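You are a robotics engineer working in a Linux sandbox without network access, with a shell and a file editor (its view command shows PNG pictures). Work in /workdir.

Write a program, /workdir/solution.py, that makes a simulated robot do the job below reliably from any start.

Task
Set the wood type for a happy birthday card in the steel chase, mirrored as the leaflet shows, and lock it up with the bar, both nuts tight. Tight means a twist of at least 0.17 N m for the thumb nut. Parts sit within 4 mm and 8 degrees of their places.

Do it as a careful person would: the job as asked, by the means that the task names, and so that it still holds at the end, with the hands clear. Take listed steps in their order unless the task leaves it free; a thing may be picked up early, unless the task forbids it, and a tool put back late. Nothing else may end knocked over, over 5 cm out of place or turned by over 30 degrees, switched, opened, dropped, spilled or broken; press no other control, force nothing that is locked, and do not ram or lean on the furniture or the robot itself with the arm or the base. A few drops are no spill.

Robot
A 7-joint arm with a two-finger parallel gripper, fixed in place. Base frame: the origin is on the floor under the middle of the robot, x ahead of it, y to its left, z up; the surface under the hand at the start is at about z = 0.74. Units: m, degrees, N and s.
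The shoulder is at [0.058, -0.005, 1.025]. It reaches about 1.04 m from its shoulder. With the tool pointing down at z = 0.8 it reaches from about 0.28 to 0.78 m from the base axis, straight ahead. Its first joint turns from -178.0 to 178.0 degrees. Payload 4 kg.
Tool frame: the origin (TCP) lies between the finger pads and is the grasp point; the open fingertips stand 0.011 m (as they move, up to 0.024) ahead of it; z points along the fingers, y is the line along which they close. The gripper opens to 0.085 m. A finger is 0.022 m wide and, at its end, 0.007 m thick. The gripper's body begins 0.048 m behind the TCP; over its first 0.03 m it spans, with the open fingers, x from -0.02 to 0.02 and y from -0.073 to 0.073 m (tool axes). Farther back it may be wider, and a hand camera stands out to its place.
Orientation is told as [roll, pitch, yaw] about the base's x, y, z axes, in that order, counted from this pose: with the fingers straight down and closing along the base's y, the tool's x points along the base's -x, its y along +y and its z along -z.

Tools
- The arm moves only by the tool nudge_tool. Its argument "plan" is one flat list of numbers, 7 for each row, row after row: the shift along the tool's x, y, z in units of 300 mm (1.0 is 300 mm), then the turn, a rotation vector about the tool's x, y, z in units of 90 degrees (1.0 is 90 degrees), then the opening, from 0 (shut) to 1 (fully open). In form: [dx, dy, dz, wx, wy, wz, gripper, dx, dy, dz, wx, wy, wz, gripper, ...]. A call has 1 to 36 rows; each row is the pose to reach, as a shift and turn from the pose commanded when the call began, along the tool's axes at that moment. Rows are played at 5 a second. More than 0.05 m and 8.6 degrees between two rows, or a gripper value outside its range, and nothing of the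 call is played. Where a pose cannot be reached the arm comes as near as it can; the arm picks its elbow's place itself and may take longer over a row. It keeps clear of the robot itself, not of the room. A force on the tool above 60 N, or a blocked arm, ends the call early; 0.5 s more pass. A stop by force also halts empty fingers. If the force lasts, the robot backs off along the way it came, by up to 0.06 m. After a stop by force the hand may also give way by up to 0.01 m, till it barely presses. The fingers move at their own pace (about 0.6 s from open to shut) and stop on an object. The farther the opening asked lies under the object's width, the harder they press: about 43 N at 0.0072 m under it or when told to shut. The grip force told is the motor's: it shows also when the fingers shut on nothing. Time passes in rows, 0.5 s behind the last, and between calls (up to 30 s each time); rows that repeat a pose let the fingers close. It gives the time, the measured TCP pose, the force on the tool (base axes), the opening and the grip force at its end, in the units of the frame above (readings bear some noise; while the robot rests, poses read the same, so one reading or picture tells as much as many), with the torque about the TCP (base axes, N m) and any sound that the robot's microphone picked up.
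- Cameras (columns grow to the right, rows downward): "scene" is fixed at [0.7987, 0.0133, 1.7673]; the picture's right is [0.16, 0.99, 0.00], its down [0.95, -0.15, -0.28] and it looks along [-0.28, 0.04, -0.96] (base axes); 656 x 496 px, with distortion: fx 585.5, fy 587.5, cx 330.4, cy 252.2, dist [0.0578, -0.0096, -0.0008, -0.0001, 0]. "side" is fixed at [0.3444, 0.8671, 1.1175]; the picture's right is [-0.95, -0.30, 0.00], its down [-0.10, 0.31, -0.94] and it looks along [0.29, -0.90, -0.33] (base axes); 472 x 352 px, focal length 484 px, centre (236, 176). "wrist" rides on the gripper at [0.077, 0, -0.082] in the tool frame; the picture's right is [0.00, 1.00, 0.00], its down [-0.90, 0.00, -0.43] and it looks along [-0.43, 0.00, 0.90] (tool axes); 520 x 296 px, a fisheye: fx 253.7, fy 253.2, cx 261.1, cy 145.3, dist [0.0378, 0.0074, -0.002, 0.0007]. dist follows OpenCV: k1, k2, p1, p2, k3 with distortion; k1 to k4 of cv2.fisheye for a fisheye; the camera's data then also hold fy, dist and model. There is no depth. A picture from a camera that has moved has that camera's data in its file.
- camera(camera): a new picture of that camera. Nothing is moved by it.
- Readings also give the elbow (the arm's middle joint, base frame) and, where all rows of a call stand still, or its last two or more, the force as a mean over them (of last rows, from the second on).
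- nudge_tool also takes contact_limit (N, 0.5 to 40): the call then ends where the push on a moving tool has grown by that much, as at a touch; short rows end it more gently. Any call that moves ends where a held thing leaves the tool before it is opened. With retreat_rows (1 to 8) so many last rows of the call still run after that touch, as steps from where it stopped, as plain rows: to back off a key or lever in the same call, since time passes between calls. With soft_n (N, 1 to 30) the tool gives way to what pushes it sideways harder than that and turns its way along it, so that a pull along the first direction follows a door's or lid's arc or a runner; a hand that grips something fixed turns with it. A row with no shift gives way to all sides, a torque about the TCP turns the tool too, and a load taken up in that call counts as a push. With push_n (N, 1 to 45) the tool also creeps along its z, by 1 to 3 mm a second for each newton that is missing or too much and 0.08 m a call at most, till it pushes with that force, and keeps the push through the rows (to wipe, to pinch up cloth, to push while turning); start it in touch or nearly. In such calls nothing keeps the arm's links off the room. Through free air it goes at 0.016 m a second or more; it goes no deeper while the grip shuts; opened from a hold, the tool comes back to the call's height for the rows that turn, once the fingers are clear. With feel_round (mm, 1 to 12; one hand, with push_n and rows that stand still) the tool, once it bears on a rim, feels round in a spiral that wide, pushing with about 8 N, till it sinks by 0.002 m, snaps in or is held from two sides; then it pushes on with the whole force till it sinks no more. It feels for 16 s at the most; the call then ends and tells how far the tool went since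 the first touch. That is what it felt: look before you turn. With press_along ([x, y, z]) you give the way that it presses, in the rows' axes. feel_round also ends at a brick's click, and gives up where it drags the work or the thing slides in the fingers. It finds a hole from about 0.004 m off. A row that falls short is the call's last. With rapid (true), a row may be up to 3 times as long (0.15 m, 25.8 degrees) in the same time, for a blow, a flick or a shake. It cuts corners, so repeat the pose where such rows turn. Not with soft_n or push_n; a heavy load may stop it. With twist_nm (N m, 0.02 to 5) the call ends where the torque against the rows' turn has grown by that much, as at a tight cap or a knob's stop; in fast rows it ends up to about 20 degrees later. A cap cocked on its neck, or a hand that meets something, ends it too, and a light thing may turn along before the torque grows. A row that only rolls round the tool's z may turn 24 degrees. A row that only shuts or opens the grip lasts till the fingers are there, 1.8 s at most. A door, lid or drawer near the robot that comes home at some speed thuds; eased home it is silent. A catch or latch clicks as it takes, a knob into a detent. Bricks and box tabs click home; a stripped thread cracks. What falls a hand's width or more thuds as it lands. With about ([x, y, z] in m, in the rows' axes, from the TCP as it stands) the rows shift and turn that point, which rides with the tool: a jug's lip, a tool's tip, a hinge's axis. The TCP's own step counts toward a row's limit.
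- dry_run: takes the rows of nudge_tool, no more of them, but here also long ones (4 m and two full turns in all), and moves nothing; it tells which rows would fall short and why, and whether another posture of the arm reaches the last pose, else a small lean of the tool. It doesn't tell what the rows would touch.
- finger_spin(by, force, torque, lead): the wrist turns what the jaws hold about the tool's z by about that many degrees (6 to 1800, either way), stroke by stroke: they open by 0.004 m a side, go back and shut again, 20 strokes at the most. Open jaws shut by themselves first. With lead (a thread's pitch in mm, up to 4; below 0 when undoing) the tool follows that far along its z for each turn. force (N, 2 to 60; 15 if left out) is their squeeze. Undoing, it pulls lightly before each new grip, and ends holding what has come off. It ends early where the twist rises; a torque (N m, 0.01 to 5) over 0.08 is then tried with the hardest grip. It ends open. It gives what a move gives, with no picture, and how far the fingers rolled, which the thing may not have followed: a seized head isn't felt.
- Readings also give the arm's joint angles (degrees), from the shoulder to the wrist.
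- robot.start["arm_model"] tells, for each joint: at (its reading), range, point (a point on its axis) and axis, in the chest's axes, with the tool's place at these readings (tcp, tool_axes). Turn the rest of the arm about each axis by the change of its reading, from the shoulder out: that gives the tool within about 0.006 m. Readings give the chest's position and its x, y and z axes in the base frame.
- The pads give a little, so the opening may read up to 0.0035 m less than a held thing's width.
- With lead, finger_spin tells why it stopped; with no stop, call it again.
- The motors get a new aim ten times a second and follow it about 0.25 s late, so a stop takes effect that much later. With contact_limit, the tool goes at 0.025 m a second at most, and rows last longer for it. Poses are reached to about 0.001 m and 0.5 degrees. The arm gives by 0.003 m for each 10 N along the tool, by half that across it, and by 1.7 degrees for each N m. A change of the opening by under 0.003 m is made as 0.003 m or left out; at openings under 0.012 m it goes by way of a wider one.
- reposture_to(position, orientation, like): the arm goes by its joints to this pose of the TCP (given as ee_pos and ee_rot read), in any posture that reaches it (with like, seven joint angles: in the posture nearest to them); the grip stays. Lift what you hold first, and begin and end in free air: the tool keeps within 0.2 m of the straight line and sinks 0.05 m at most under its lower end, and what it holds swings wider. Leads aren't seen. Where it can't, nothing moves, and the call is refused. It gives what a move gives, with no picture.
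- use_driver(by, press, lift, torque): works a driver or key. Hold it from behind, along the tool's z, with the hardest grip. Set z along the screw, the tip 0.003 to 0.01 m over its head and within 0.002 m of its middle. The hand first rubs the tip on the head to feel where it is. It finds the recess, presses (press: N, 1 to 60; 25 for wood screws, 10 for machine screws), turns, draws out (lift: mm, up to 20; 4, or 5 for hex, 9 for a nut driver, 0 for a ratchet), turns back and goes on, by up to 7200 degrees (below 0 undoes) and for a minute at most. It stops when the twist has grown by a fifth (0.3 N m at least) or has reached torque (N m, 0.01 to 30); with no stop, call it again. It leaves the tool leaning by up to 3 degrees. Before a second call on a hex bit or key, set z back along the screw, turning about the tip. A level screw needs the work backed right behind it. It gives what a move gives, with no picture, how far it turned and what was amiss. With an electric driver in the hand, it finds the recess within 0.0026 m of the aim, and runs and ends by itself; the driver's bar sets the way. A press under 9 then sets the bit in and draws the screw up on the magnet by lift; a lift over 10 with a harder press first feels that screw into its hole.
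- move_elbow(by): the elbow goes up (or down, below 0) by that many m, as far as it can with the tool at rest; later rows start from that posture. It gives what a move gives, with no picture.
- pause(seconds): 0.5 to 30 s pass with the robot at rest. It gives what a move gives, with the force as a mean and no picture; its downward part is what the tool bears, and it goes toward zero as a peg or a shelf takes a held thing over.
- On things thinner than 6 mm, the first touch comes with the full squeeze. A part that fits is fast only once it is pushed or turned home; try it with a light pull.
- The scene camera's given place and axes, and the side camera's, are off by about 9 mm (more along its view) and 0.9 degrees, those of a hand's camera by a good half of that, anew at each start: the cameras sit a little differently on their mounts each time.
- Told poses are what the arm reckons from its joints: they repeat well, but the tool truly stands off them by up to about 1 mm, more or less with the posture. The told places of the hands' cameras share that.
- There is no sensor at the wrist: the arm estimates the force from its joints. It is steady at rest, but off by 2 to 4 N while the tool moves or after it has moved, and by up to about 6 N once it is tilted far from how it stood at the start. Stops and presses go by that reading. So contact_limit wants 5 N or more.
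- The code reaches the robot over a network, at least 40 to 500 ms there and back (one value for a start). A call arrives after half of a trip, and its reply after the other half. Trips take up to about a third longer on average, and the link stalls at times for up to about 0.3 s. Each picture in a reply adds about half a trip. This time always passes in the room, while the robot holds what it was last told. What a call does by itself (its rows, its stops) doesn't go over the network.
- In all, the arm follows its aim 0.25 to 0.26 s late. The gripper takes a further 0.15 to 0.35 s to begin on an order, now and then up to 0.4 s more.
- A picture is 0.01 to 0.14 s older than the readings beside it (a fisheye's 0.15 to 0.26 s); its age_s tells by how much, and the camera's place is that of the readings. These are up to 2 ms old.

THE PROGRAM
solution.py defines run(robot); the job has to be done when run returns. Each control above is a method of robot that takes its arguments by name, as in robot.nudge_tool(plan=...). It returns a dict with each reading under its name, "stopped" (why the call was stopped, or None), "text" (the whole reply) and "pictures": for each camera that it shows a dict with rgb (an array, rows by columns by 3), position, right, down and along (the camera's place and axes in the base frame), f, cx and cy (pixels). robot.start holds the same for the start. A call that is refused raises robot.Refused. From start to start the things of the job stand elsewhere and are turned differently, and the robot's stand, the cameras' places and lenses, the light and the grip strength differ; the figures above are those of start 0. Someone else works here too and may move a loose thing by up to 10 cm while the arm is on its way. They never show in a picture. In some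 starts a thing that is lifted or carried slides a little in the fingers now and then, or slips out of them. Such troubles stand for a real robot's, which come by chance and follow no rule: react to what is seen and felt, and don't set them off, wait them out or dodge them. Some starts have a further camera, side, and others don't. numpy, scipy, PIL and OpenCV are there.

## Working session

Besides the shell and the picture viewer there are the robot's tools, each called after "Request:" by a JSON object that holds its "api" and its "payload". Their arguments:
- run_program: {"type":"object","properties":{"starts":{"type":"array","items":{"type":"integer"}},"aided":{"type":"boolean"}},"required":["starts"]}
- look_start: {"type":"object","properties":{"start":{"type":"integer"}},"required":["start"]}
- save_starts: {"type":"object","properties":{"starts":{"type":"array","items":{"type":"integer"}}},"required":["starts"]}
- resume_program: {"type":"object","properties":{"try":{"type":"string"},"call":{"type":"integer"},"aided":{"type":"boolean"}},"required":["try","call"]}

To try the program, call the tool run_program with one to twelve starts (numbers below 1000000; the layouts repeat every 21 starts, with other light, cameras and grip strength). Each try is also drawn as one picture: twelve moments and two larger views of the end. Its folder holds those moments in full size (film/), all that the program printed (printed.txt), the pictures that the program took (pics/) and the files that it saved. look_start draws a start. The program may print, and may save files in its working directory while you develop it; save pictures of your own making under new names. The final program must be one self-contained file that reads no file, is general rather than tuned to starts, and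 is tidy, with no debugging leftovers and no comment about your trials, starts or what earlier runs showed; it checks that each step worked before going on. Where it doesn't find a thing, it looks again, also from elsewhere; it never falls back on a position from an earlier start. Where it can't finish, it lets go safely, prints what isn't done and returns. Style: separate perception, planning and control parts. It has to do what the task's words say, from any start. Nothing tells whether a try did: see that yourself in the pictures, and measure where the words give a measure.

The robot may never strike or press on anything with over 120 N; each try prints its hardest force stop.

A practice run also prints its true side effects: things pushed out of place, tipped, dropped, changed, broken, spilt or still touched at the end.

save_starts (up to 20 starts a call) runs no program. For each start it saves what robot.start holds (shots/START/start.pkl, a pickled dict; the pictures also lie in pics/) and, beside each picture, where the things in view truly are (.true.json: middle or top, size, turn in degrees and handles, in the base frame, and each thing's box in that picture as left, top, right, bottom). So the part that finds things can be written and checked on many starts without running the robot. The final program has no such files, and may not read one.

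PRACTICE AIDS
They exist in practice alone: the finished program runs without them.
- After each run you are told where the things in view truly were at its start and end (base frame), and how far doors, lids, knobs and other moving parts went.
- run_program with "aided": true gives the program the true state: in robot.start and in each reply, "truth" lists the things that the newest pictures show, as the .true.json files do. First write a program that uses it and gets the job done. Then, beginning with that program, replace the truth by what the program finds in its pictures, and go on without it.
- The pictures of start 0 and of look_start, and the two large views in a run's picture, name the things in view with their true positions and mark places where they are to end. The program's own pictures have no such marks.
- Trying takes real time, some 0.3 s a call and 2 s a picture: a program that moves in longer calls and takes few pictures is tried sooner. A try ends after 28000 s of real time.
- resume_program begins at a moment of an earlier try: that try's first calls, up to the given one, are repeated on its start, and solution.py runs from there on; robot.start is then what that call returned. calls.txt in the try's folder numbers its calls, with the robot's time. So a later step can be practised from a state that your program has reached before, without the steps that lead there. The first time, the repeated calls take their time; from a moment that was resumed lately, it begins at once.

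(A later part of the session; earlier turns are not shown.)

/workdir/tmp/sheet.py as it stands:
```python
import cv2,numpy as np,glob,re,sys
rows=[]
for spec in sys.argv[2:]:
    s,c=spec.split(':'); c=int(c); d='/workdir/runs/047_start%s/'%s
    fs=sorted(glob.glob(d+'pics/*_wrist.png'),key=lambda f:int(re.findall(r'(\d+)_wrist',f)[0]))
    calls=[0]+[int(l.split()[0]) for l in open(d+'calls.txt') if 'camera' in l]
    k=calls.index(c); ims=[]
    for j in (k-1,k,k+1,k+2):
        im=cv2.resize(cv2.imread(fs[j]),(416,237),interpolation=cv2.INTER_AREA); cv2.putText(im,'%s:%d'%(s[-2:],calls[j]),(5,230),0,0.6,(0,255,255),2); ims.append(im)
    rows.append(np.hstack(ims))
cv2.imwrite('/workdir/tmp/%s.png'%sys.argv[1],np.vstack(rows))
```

View /workdir/tmp/a.png

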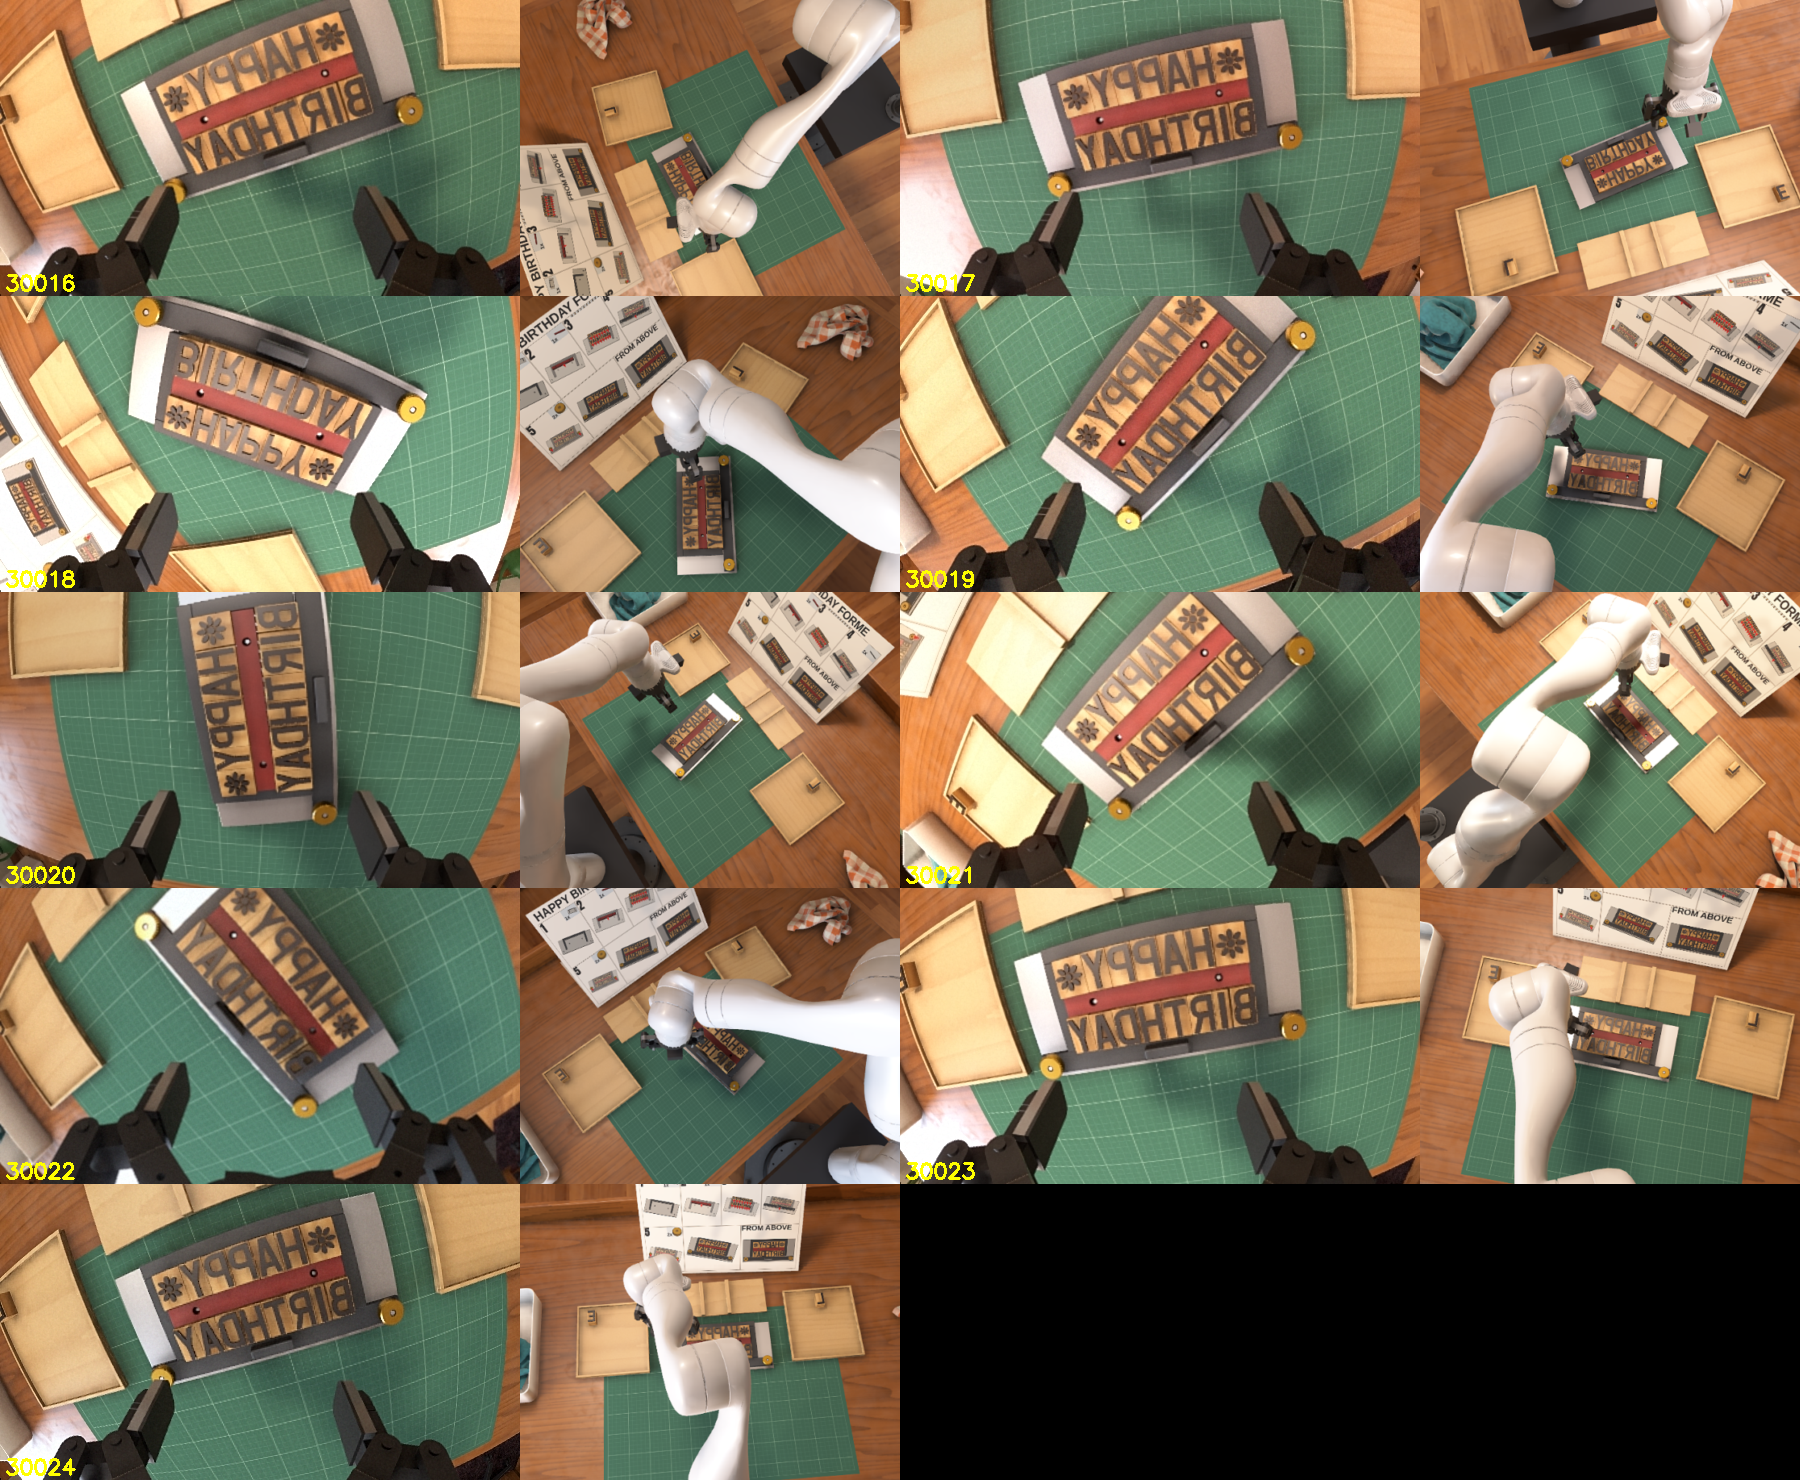

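```bash
cd /workdir; sed -i "s#047_start#048_start#" tmp/sheet.py
python tmp/sheet.py s1 30022:235 30022:318 30022:335 30022:352 30022:369 30022:386
python tmp/sheet.py s2 30022:434 30022:493 30022:510 30022:527 30022:558 30022:606
python tmp/sheet.py s3 30016:169 30018:100 30020:496 30023:152 30023:209 30024:82
```

```text
(no output)
```

View /workdir/tmp/s1.png

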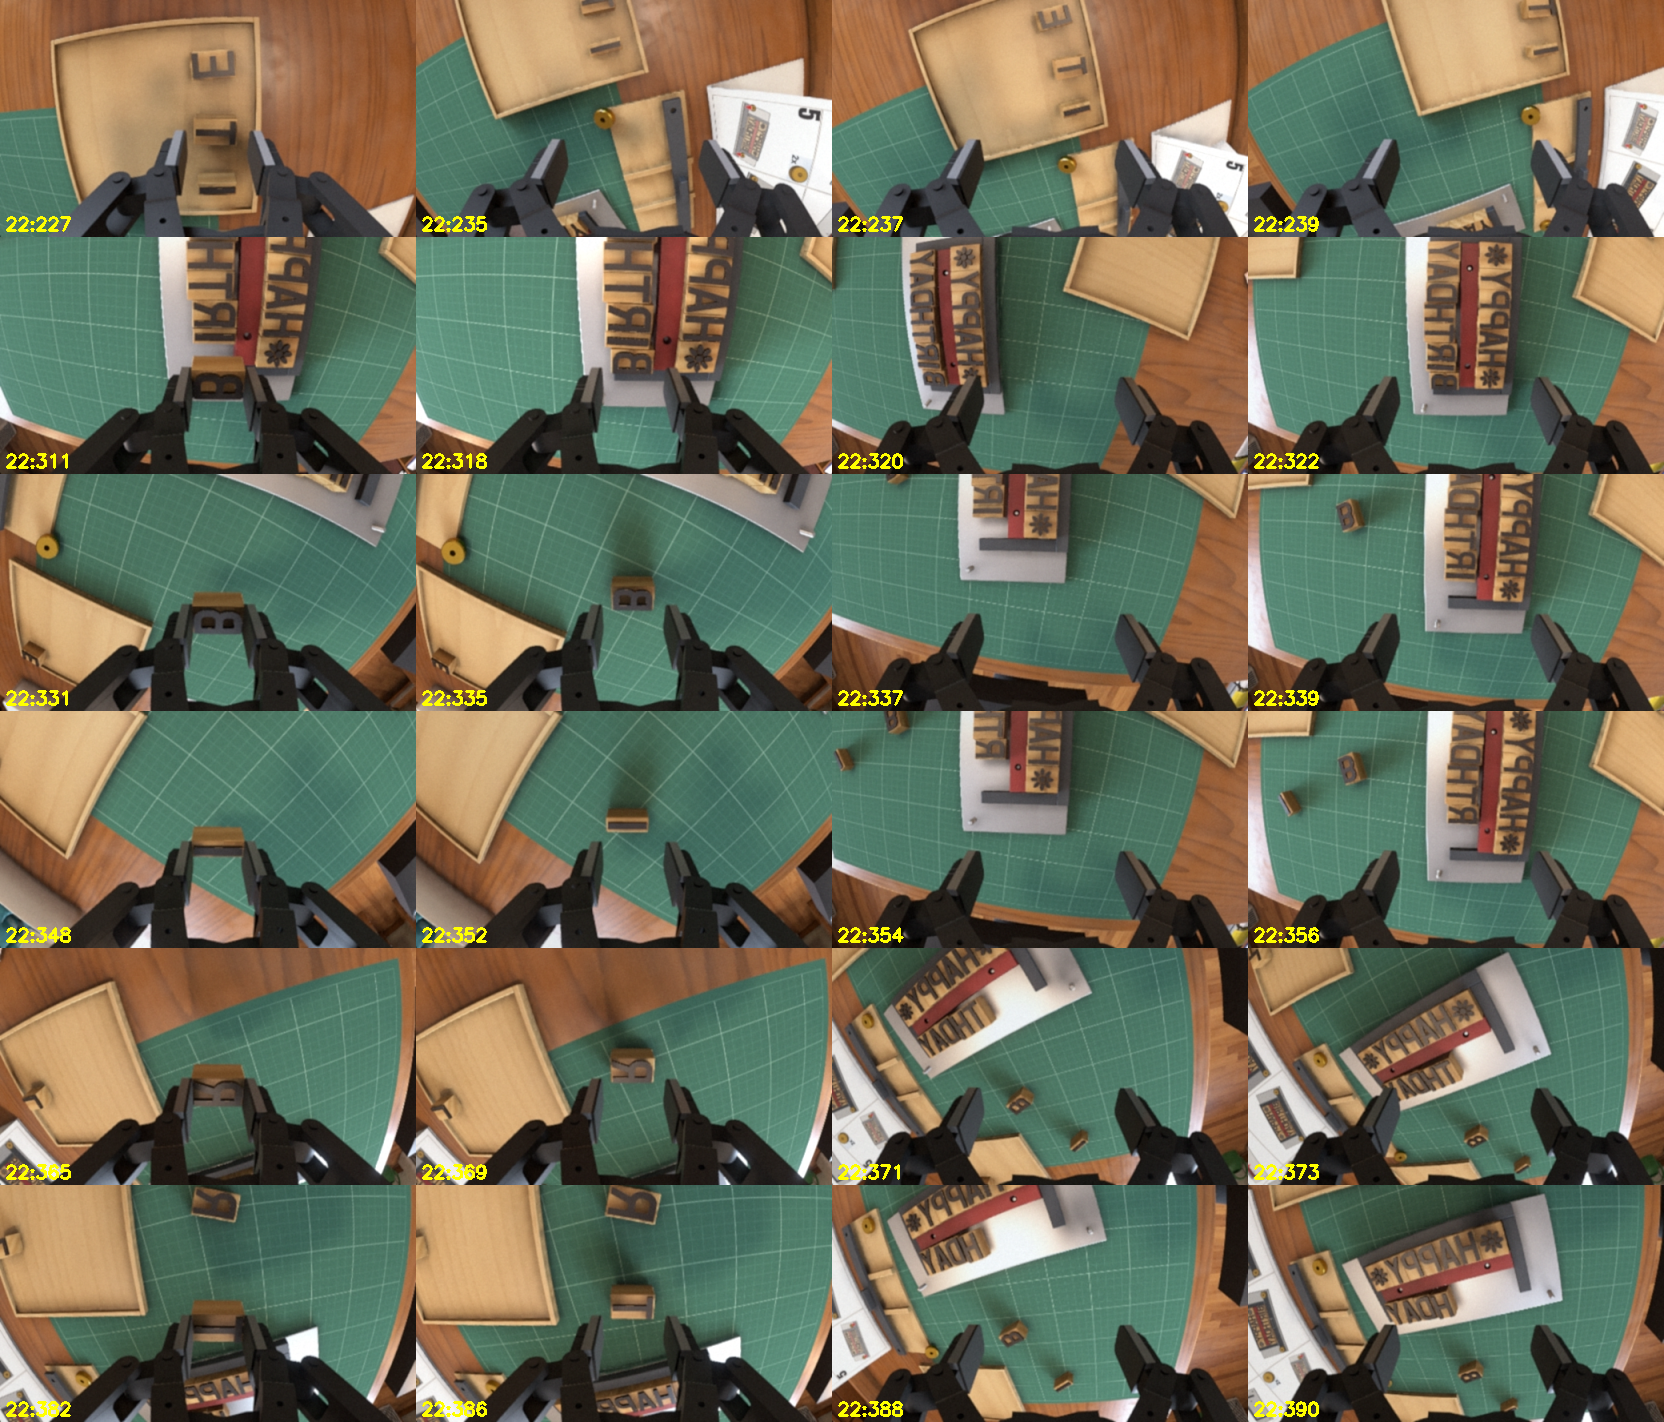

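View /workdir/tmp/s2.png

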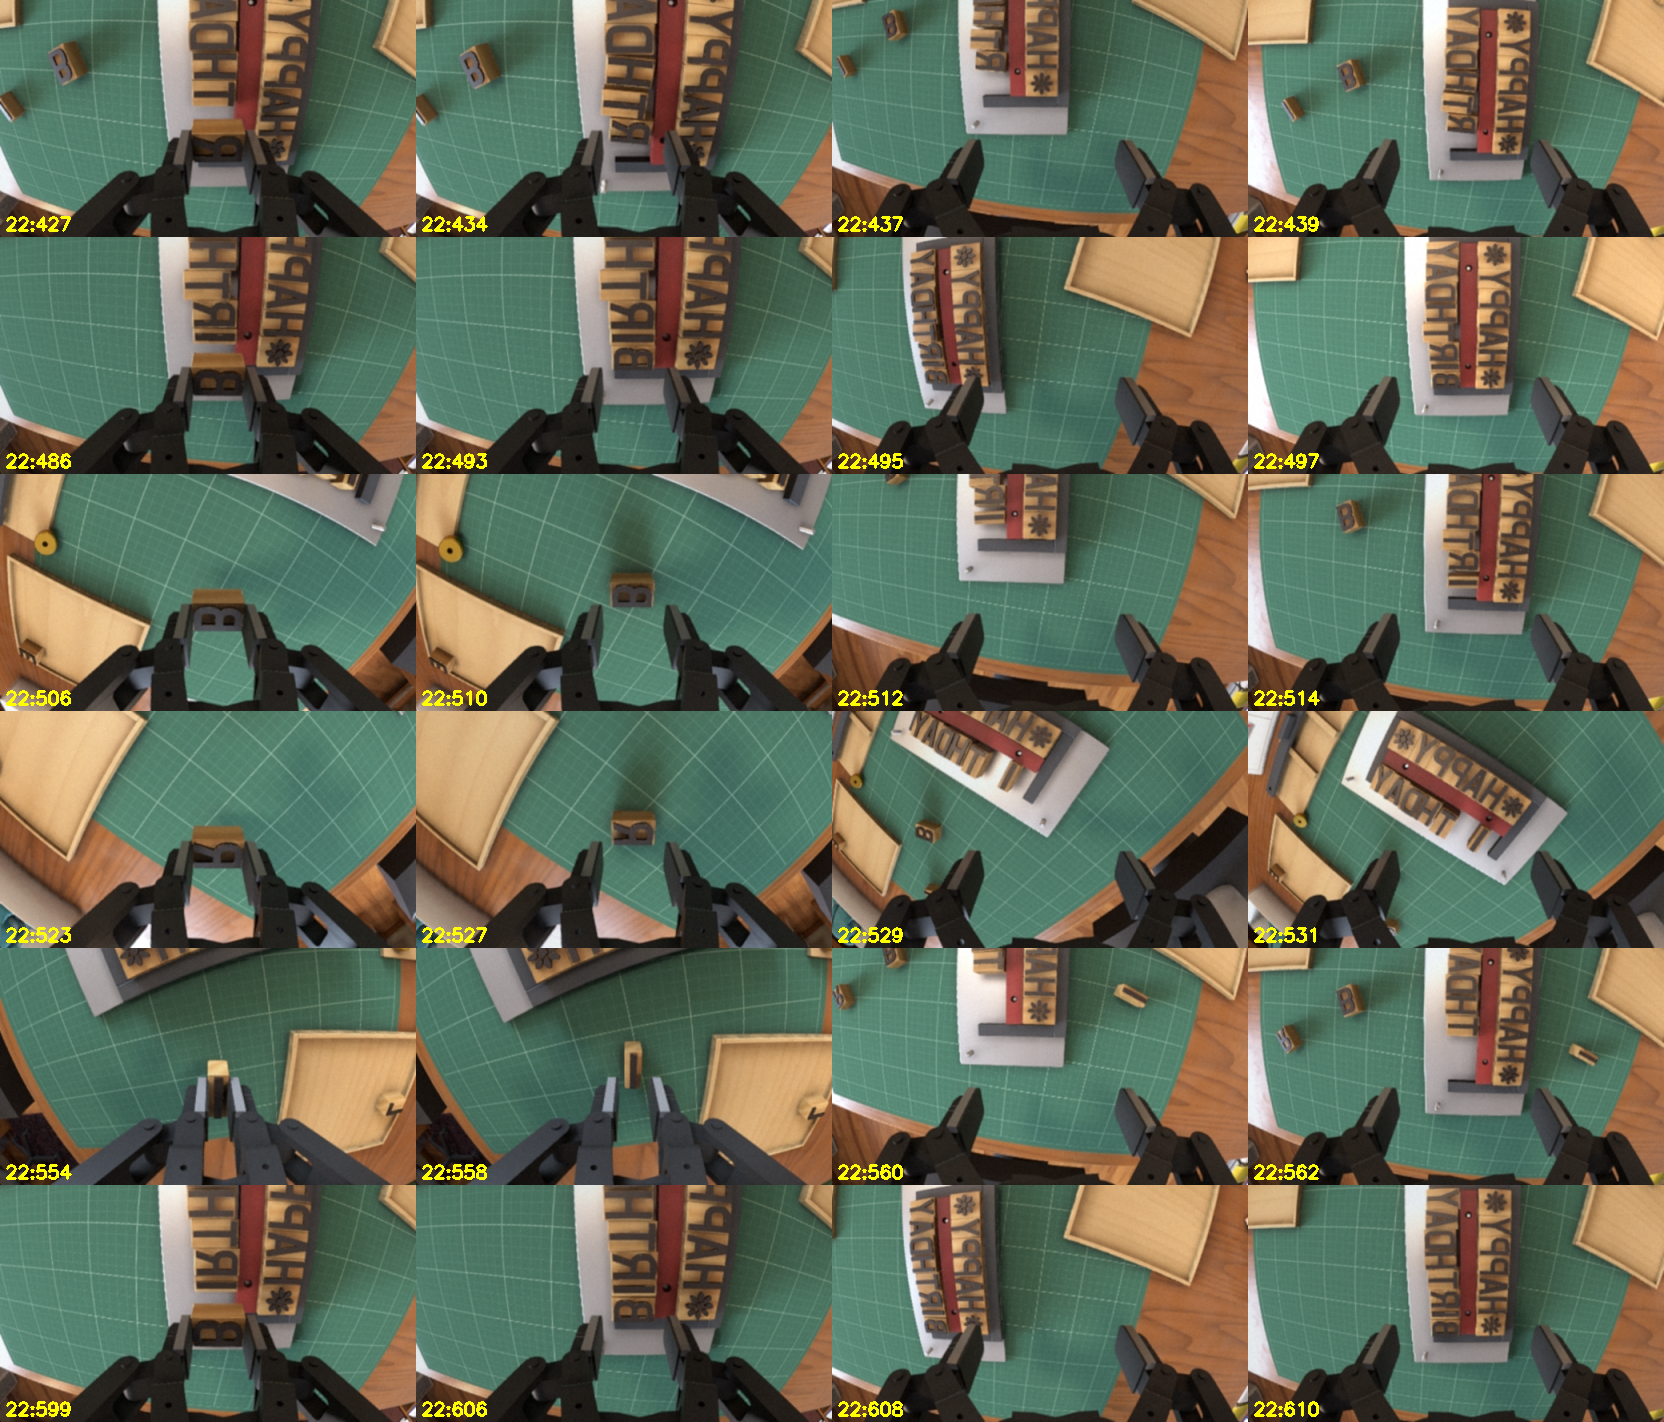

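View /workdir/tmp/s3.png

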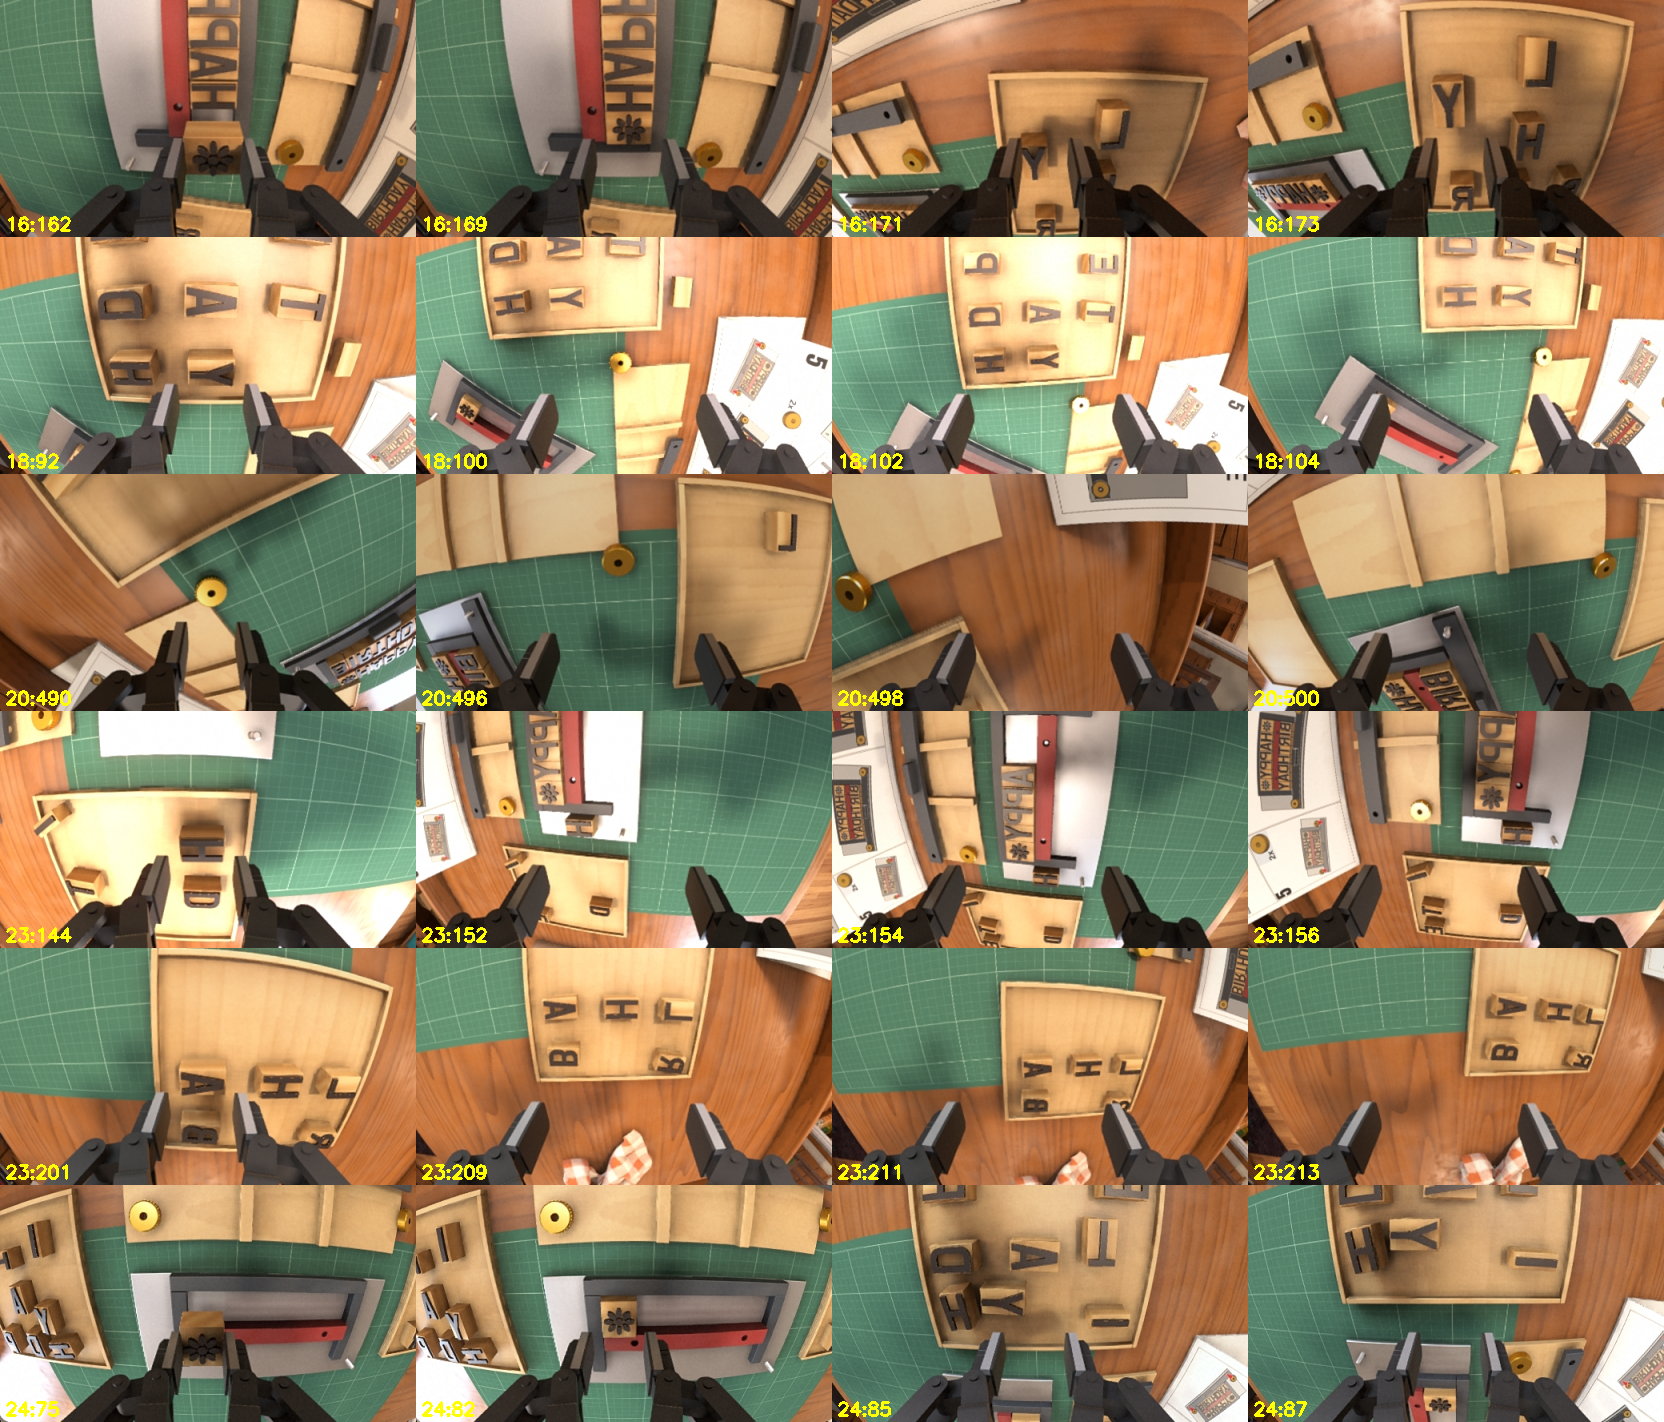

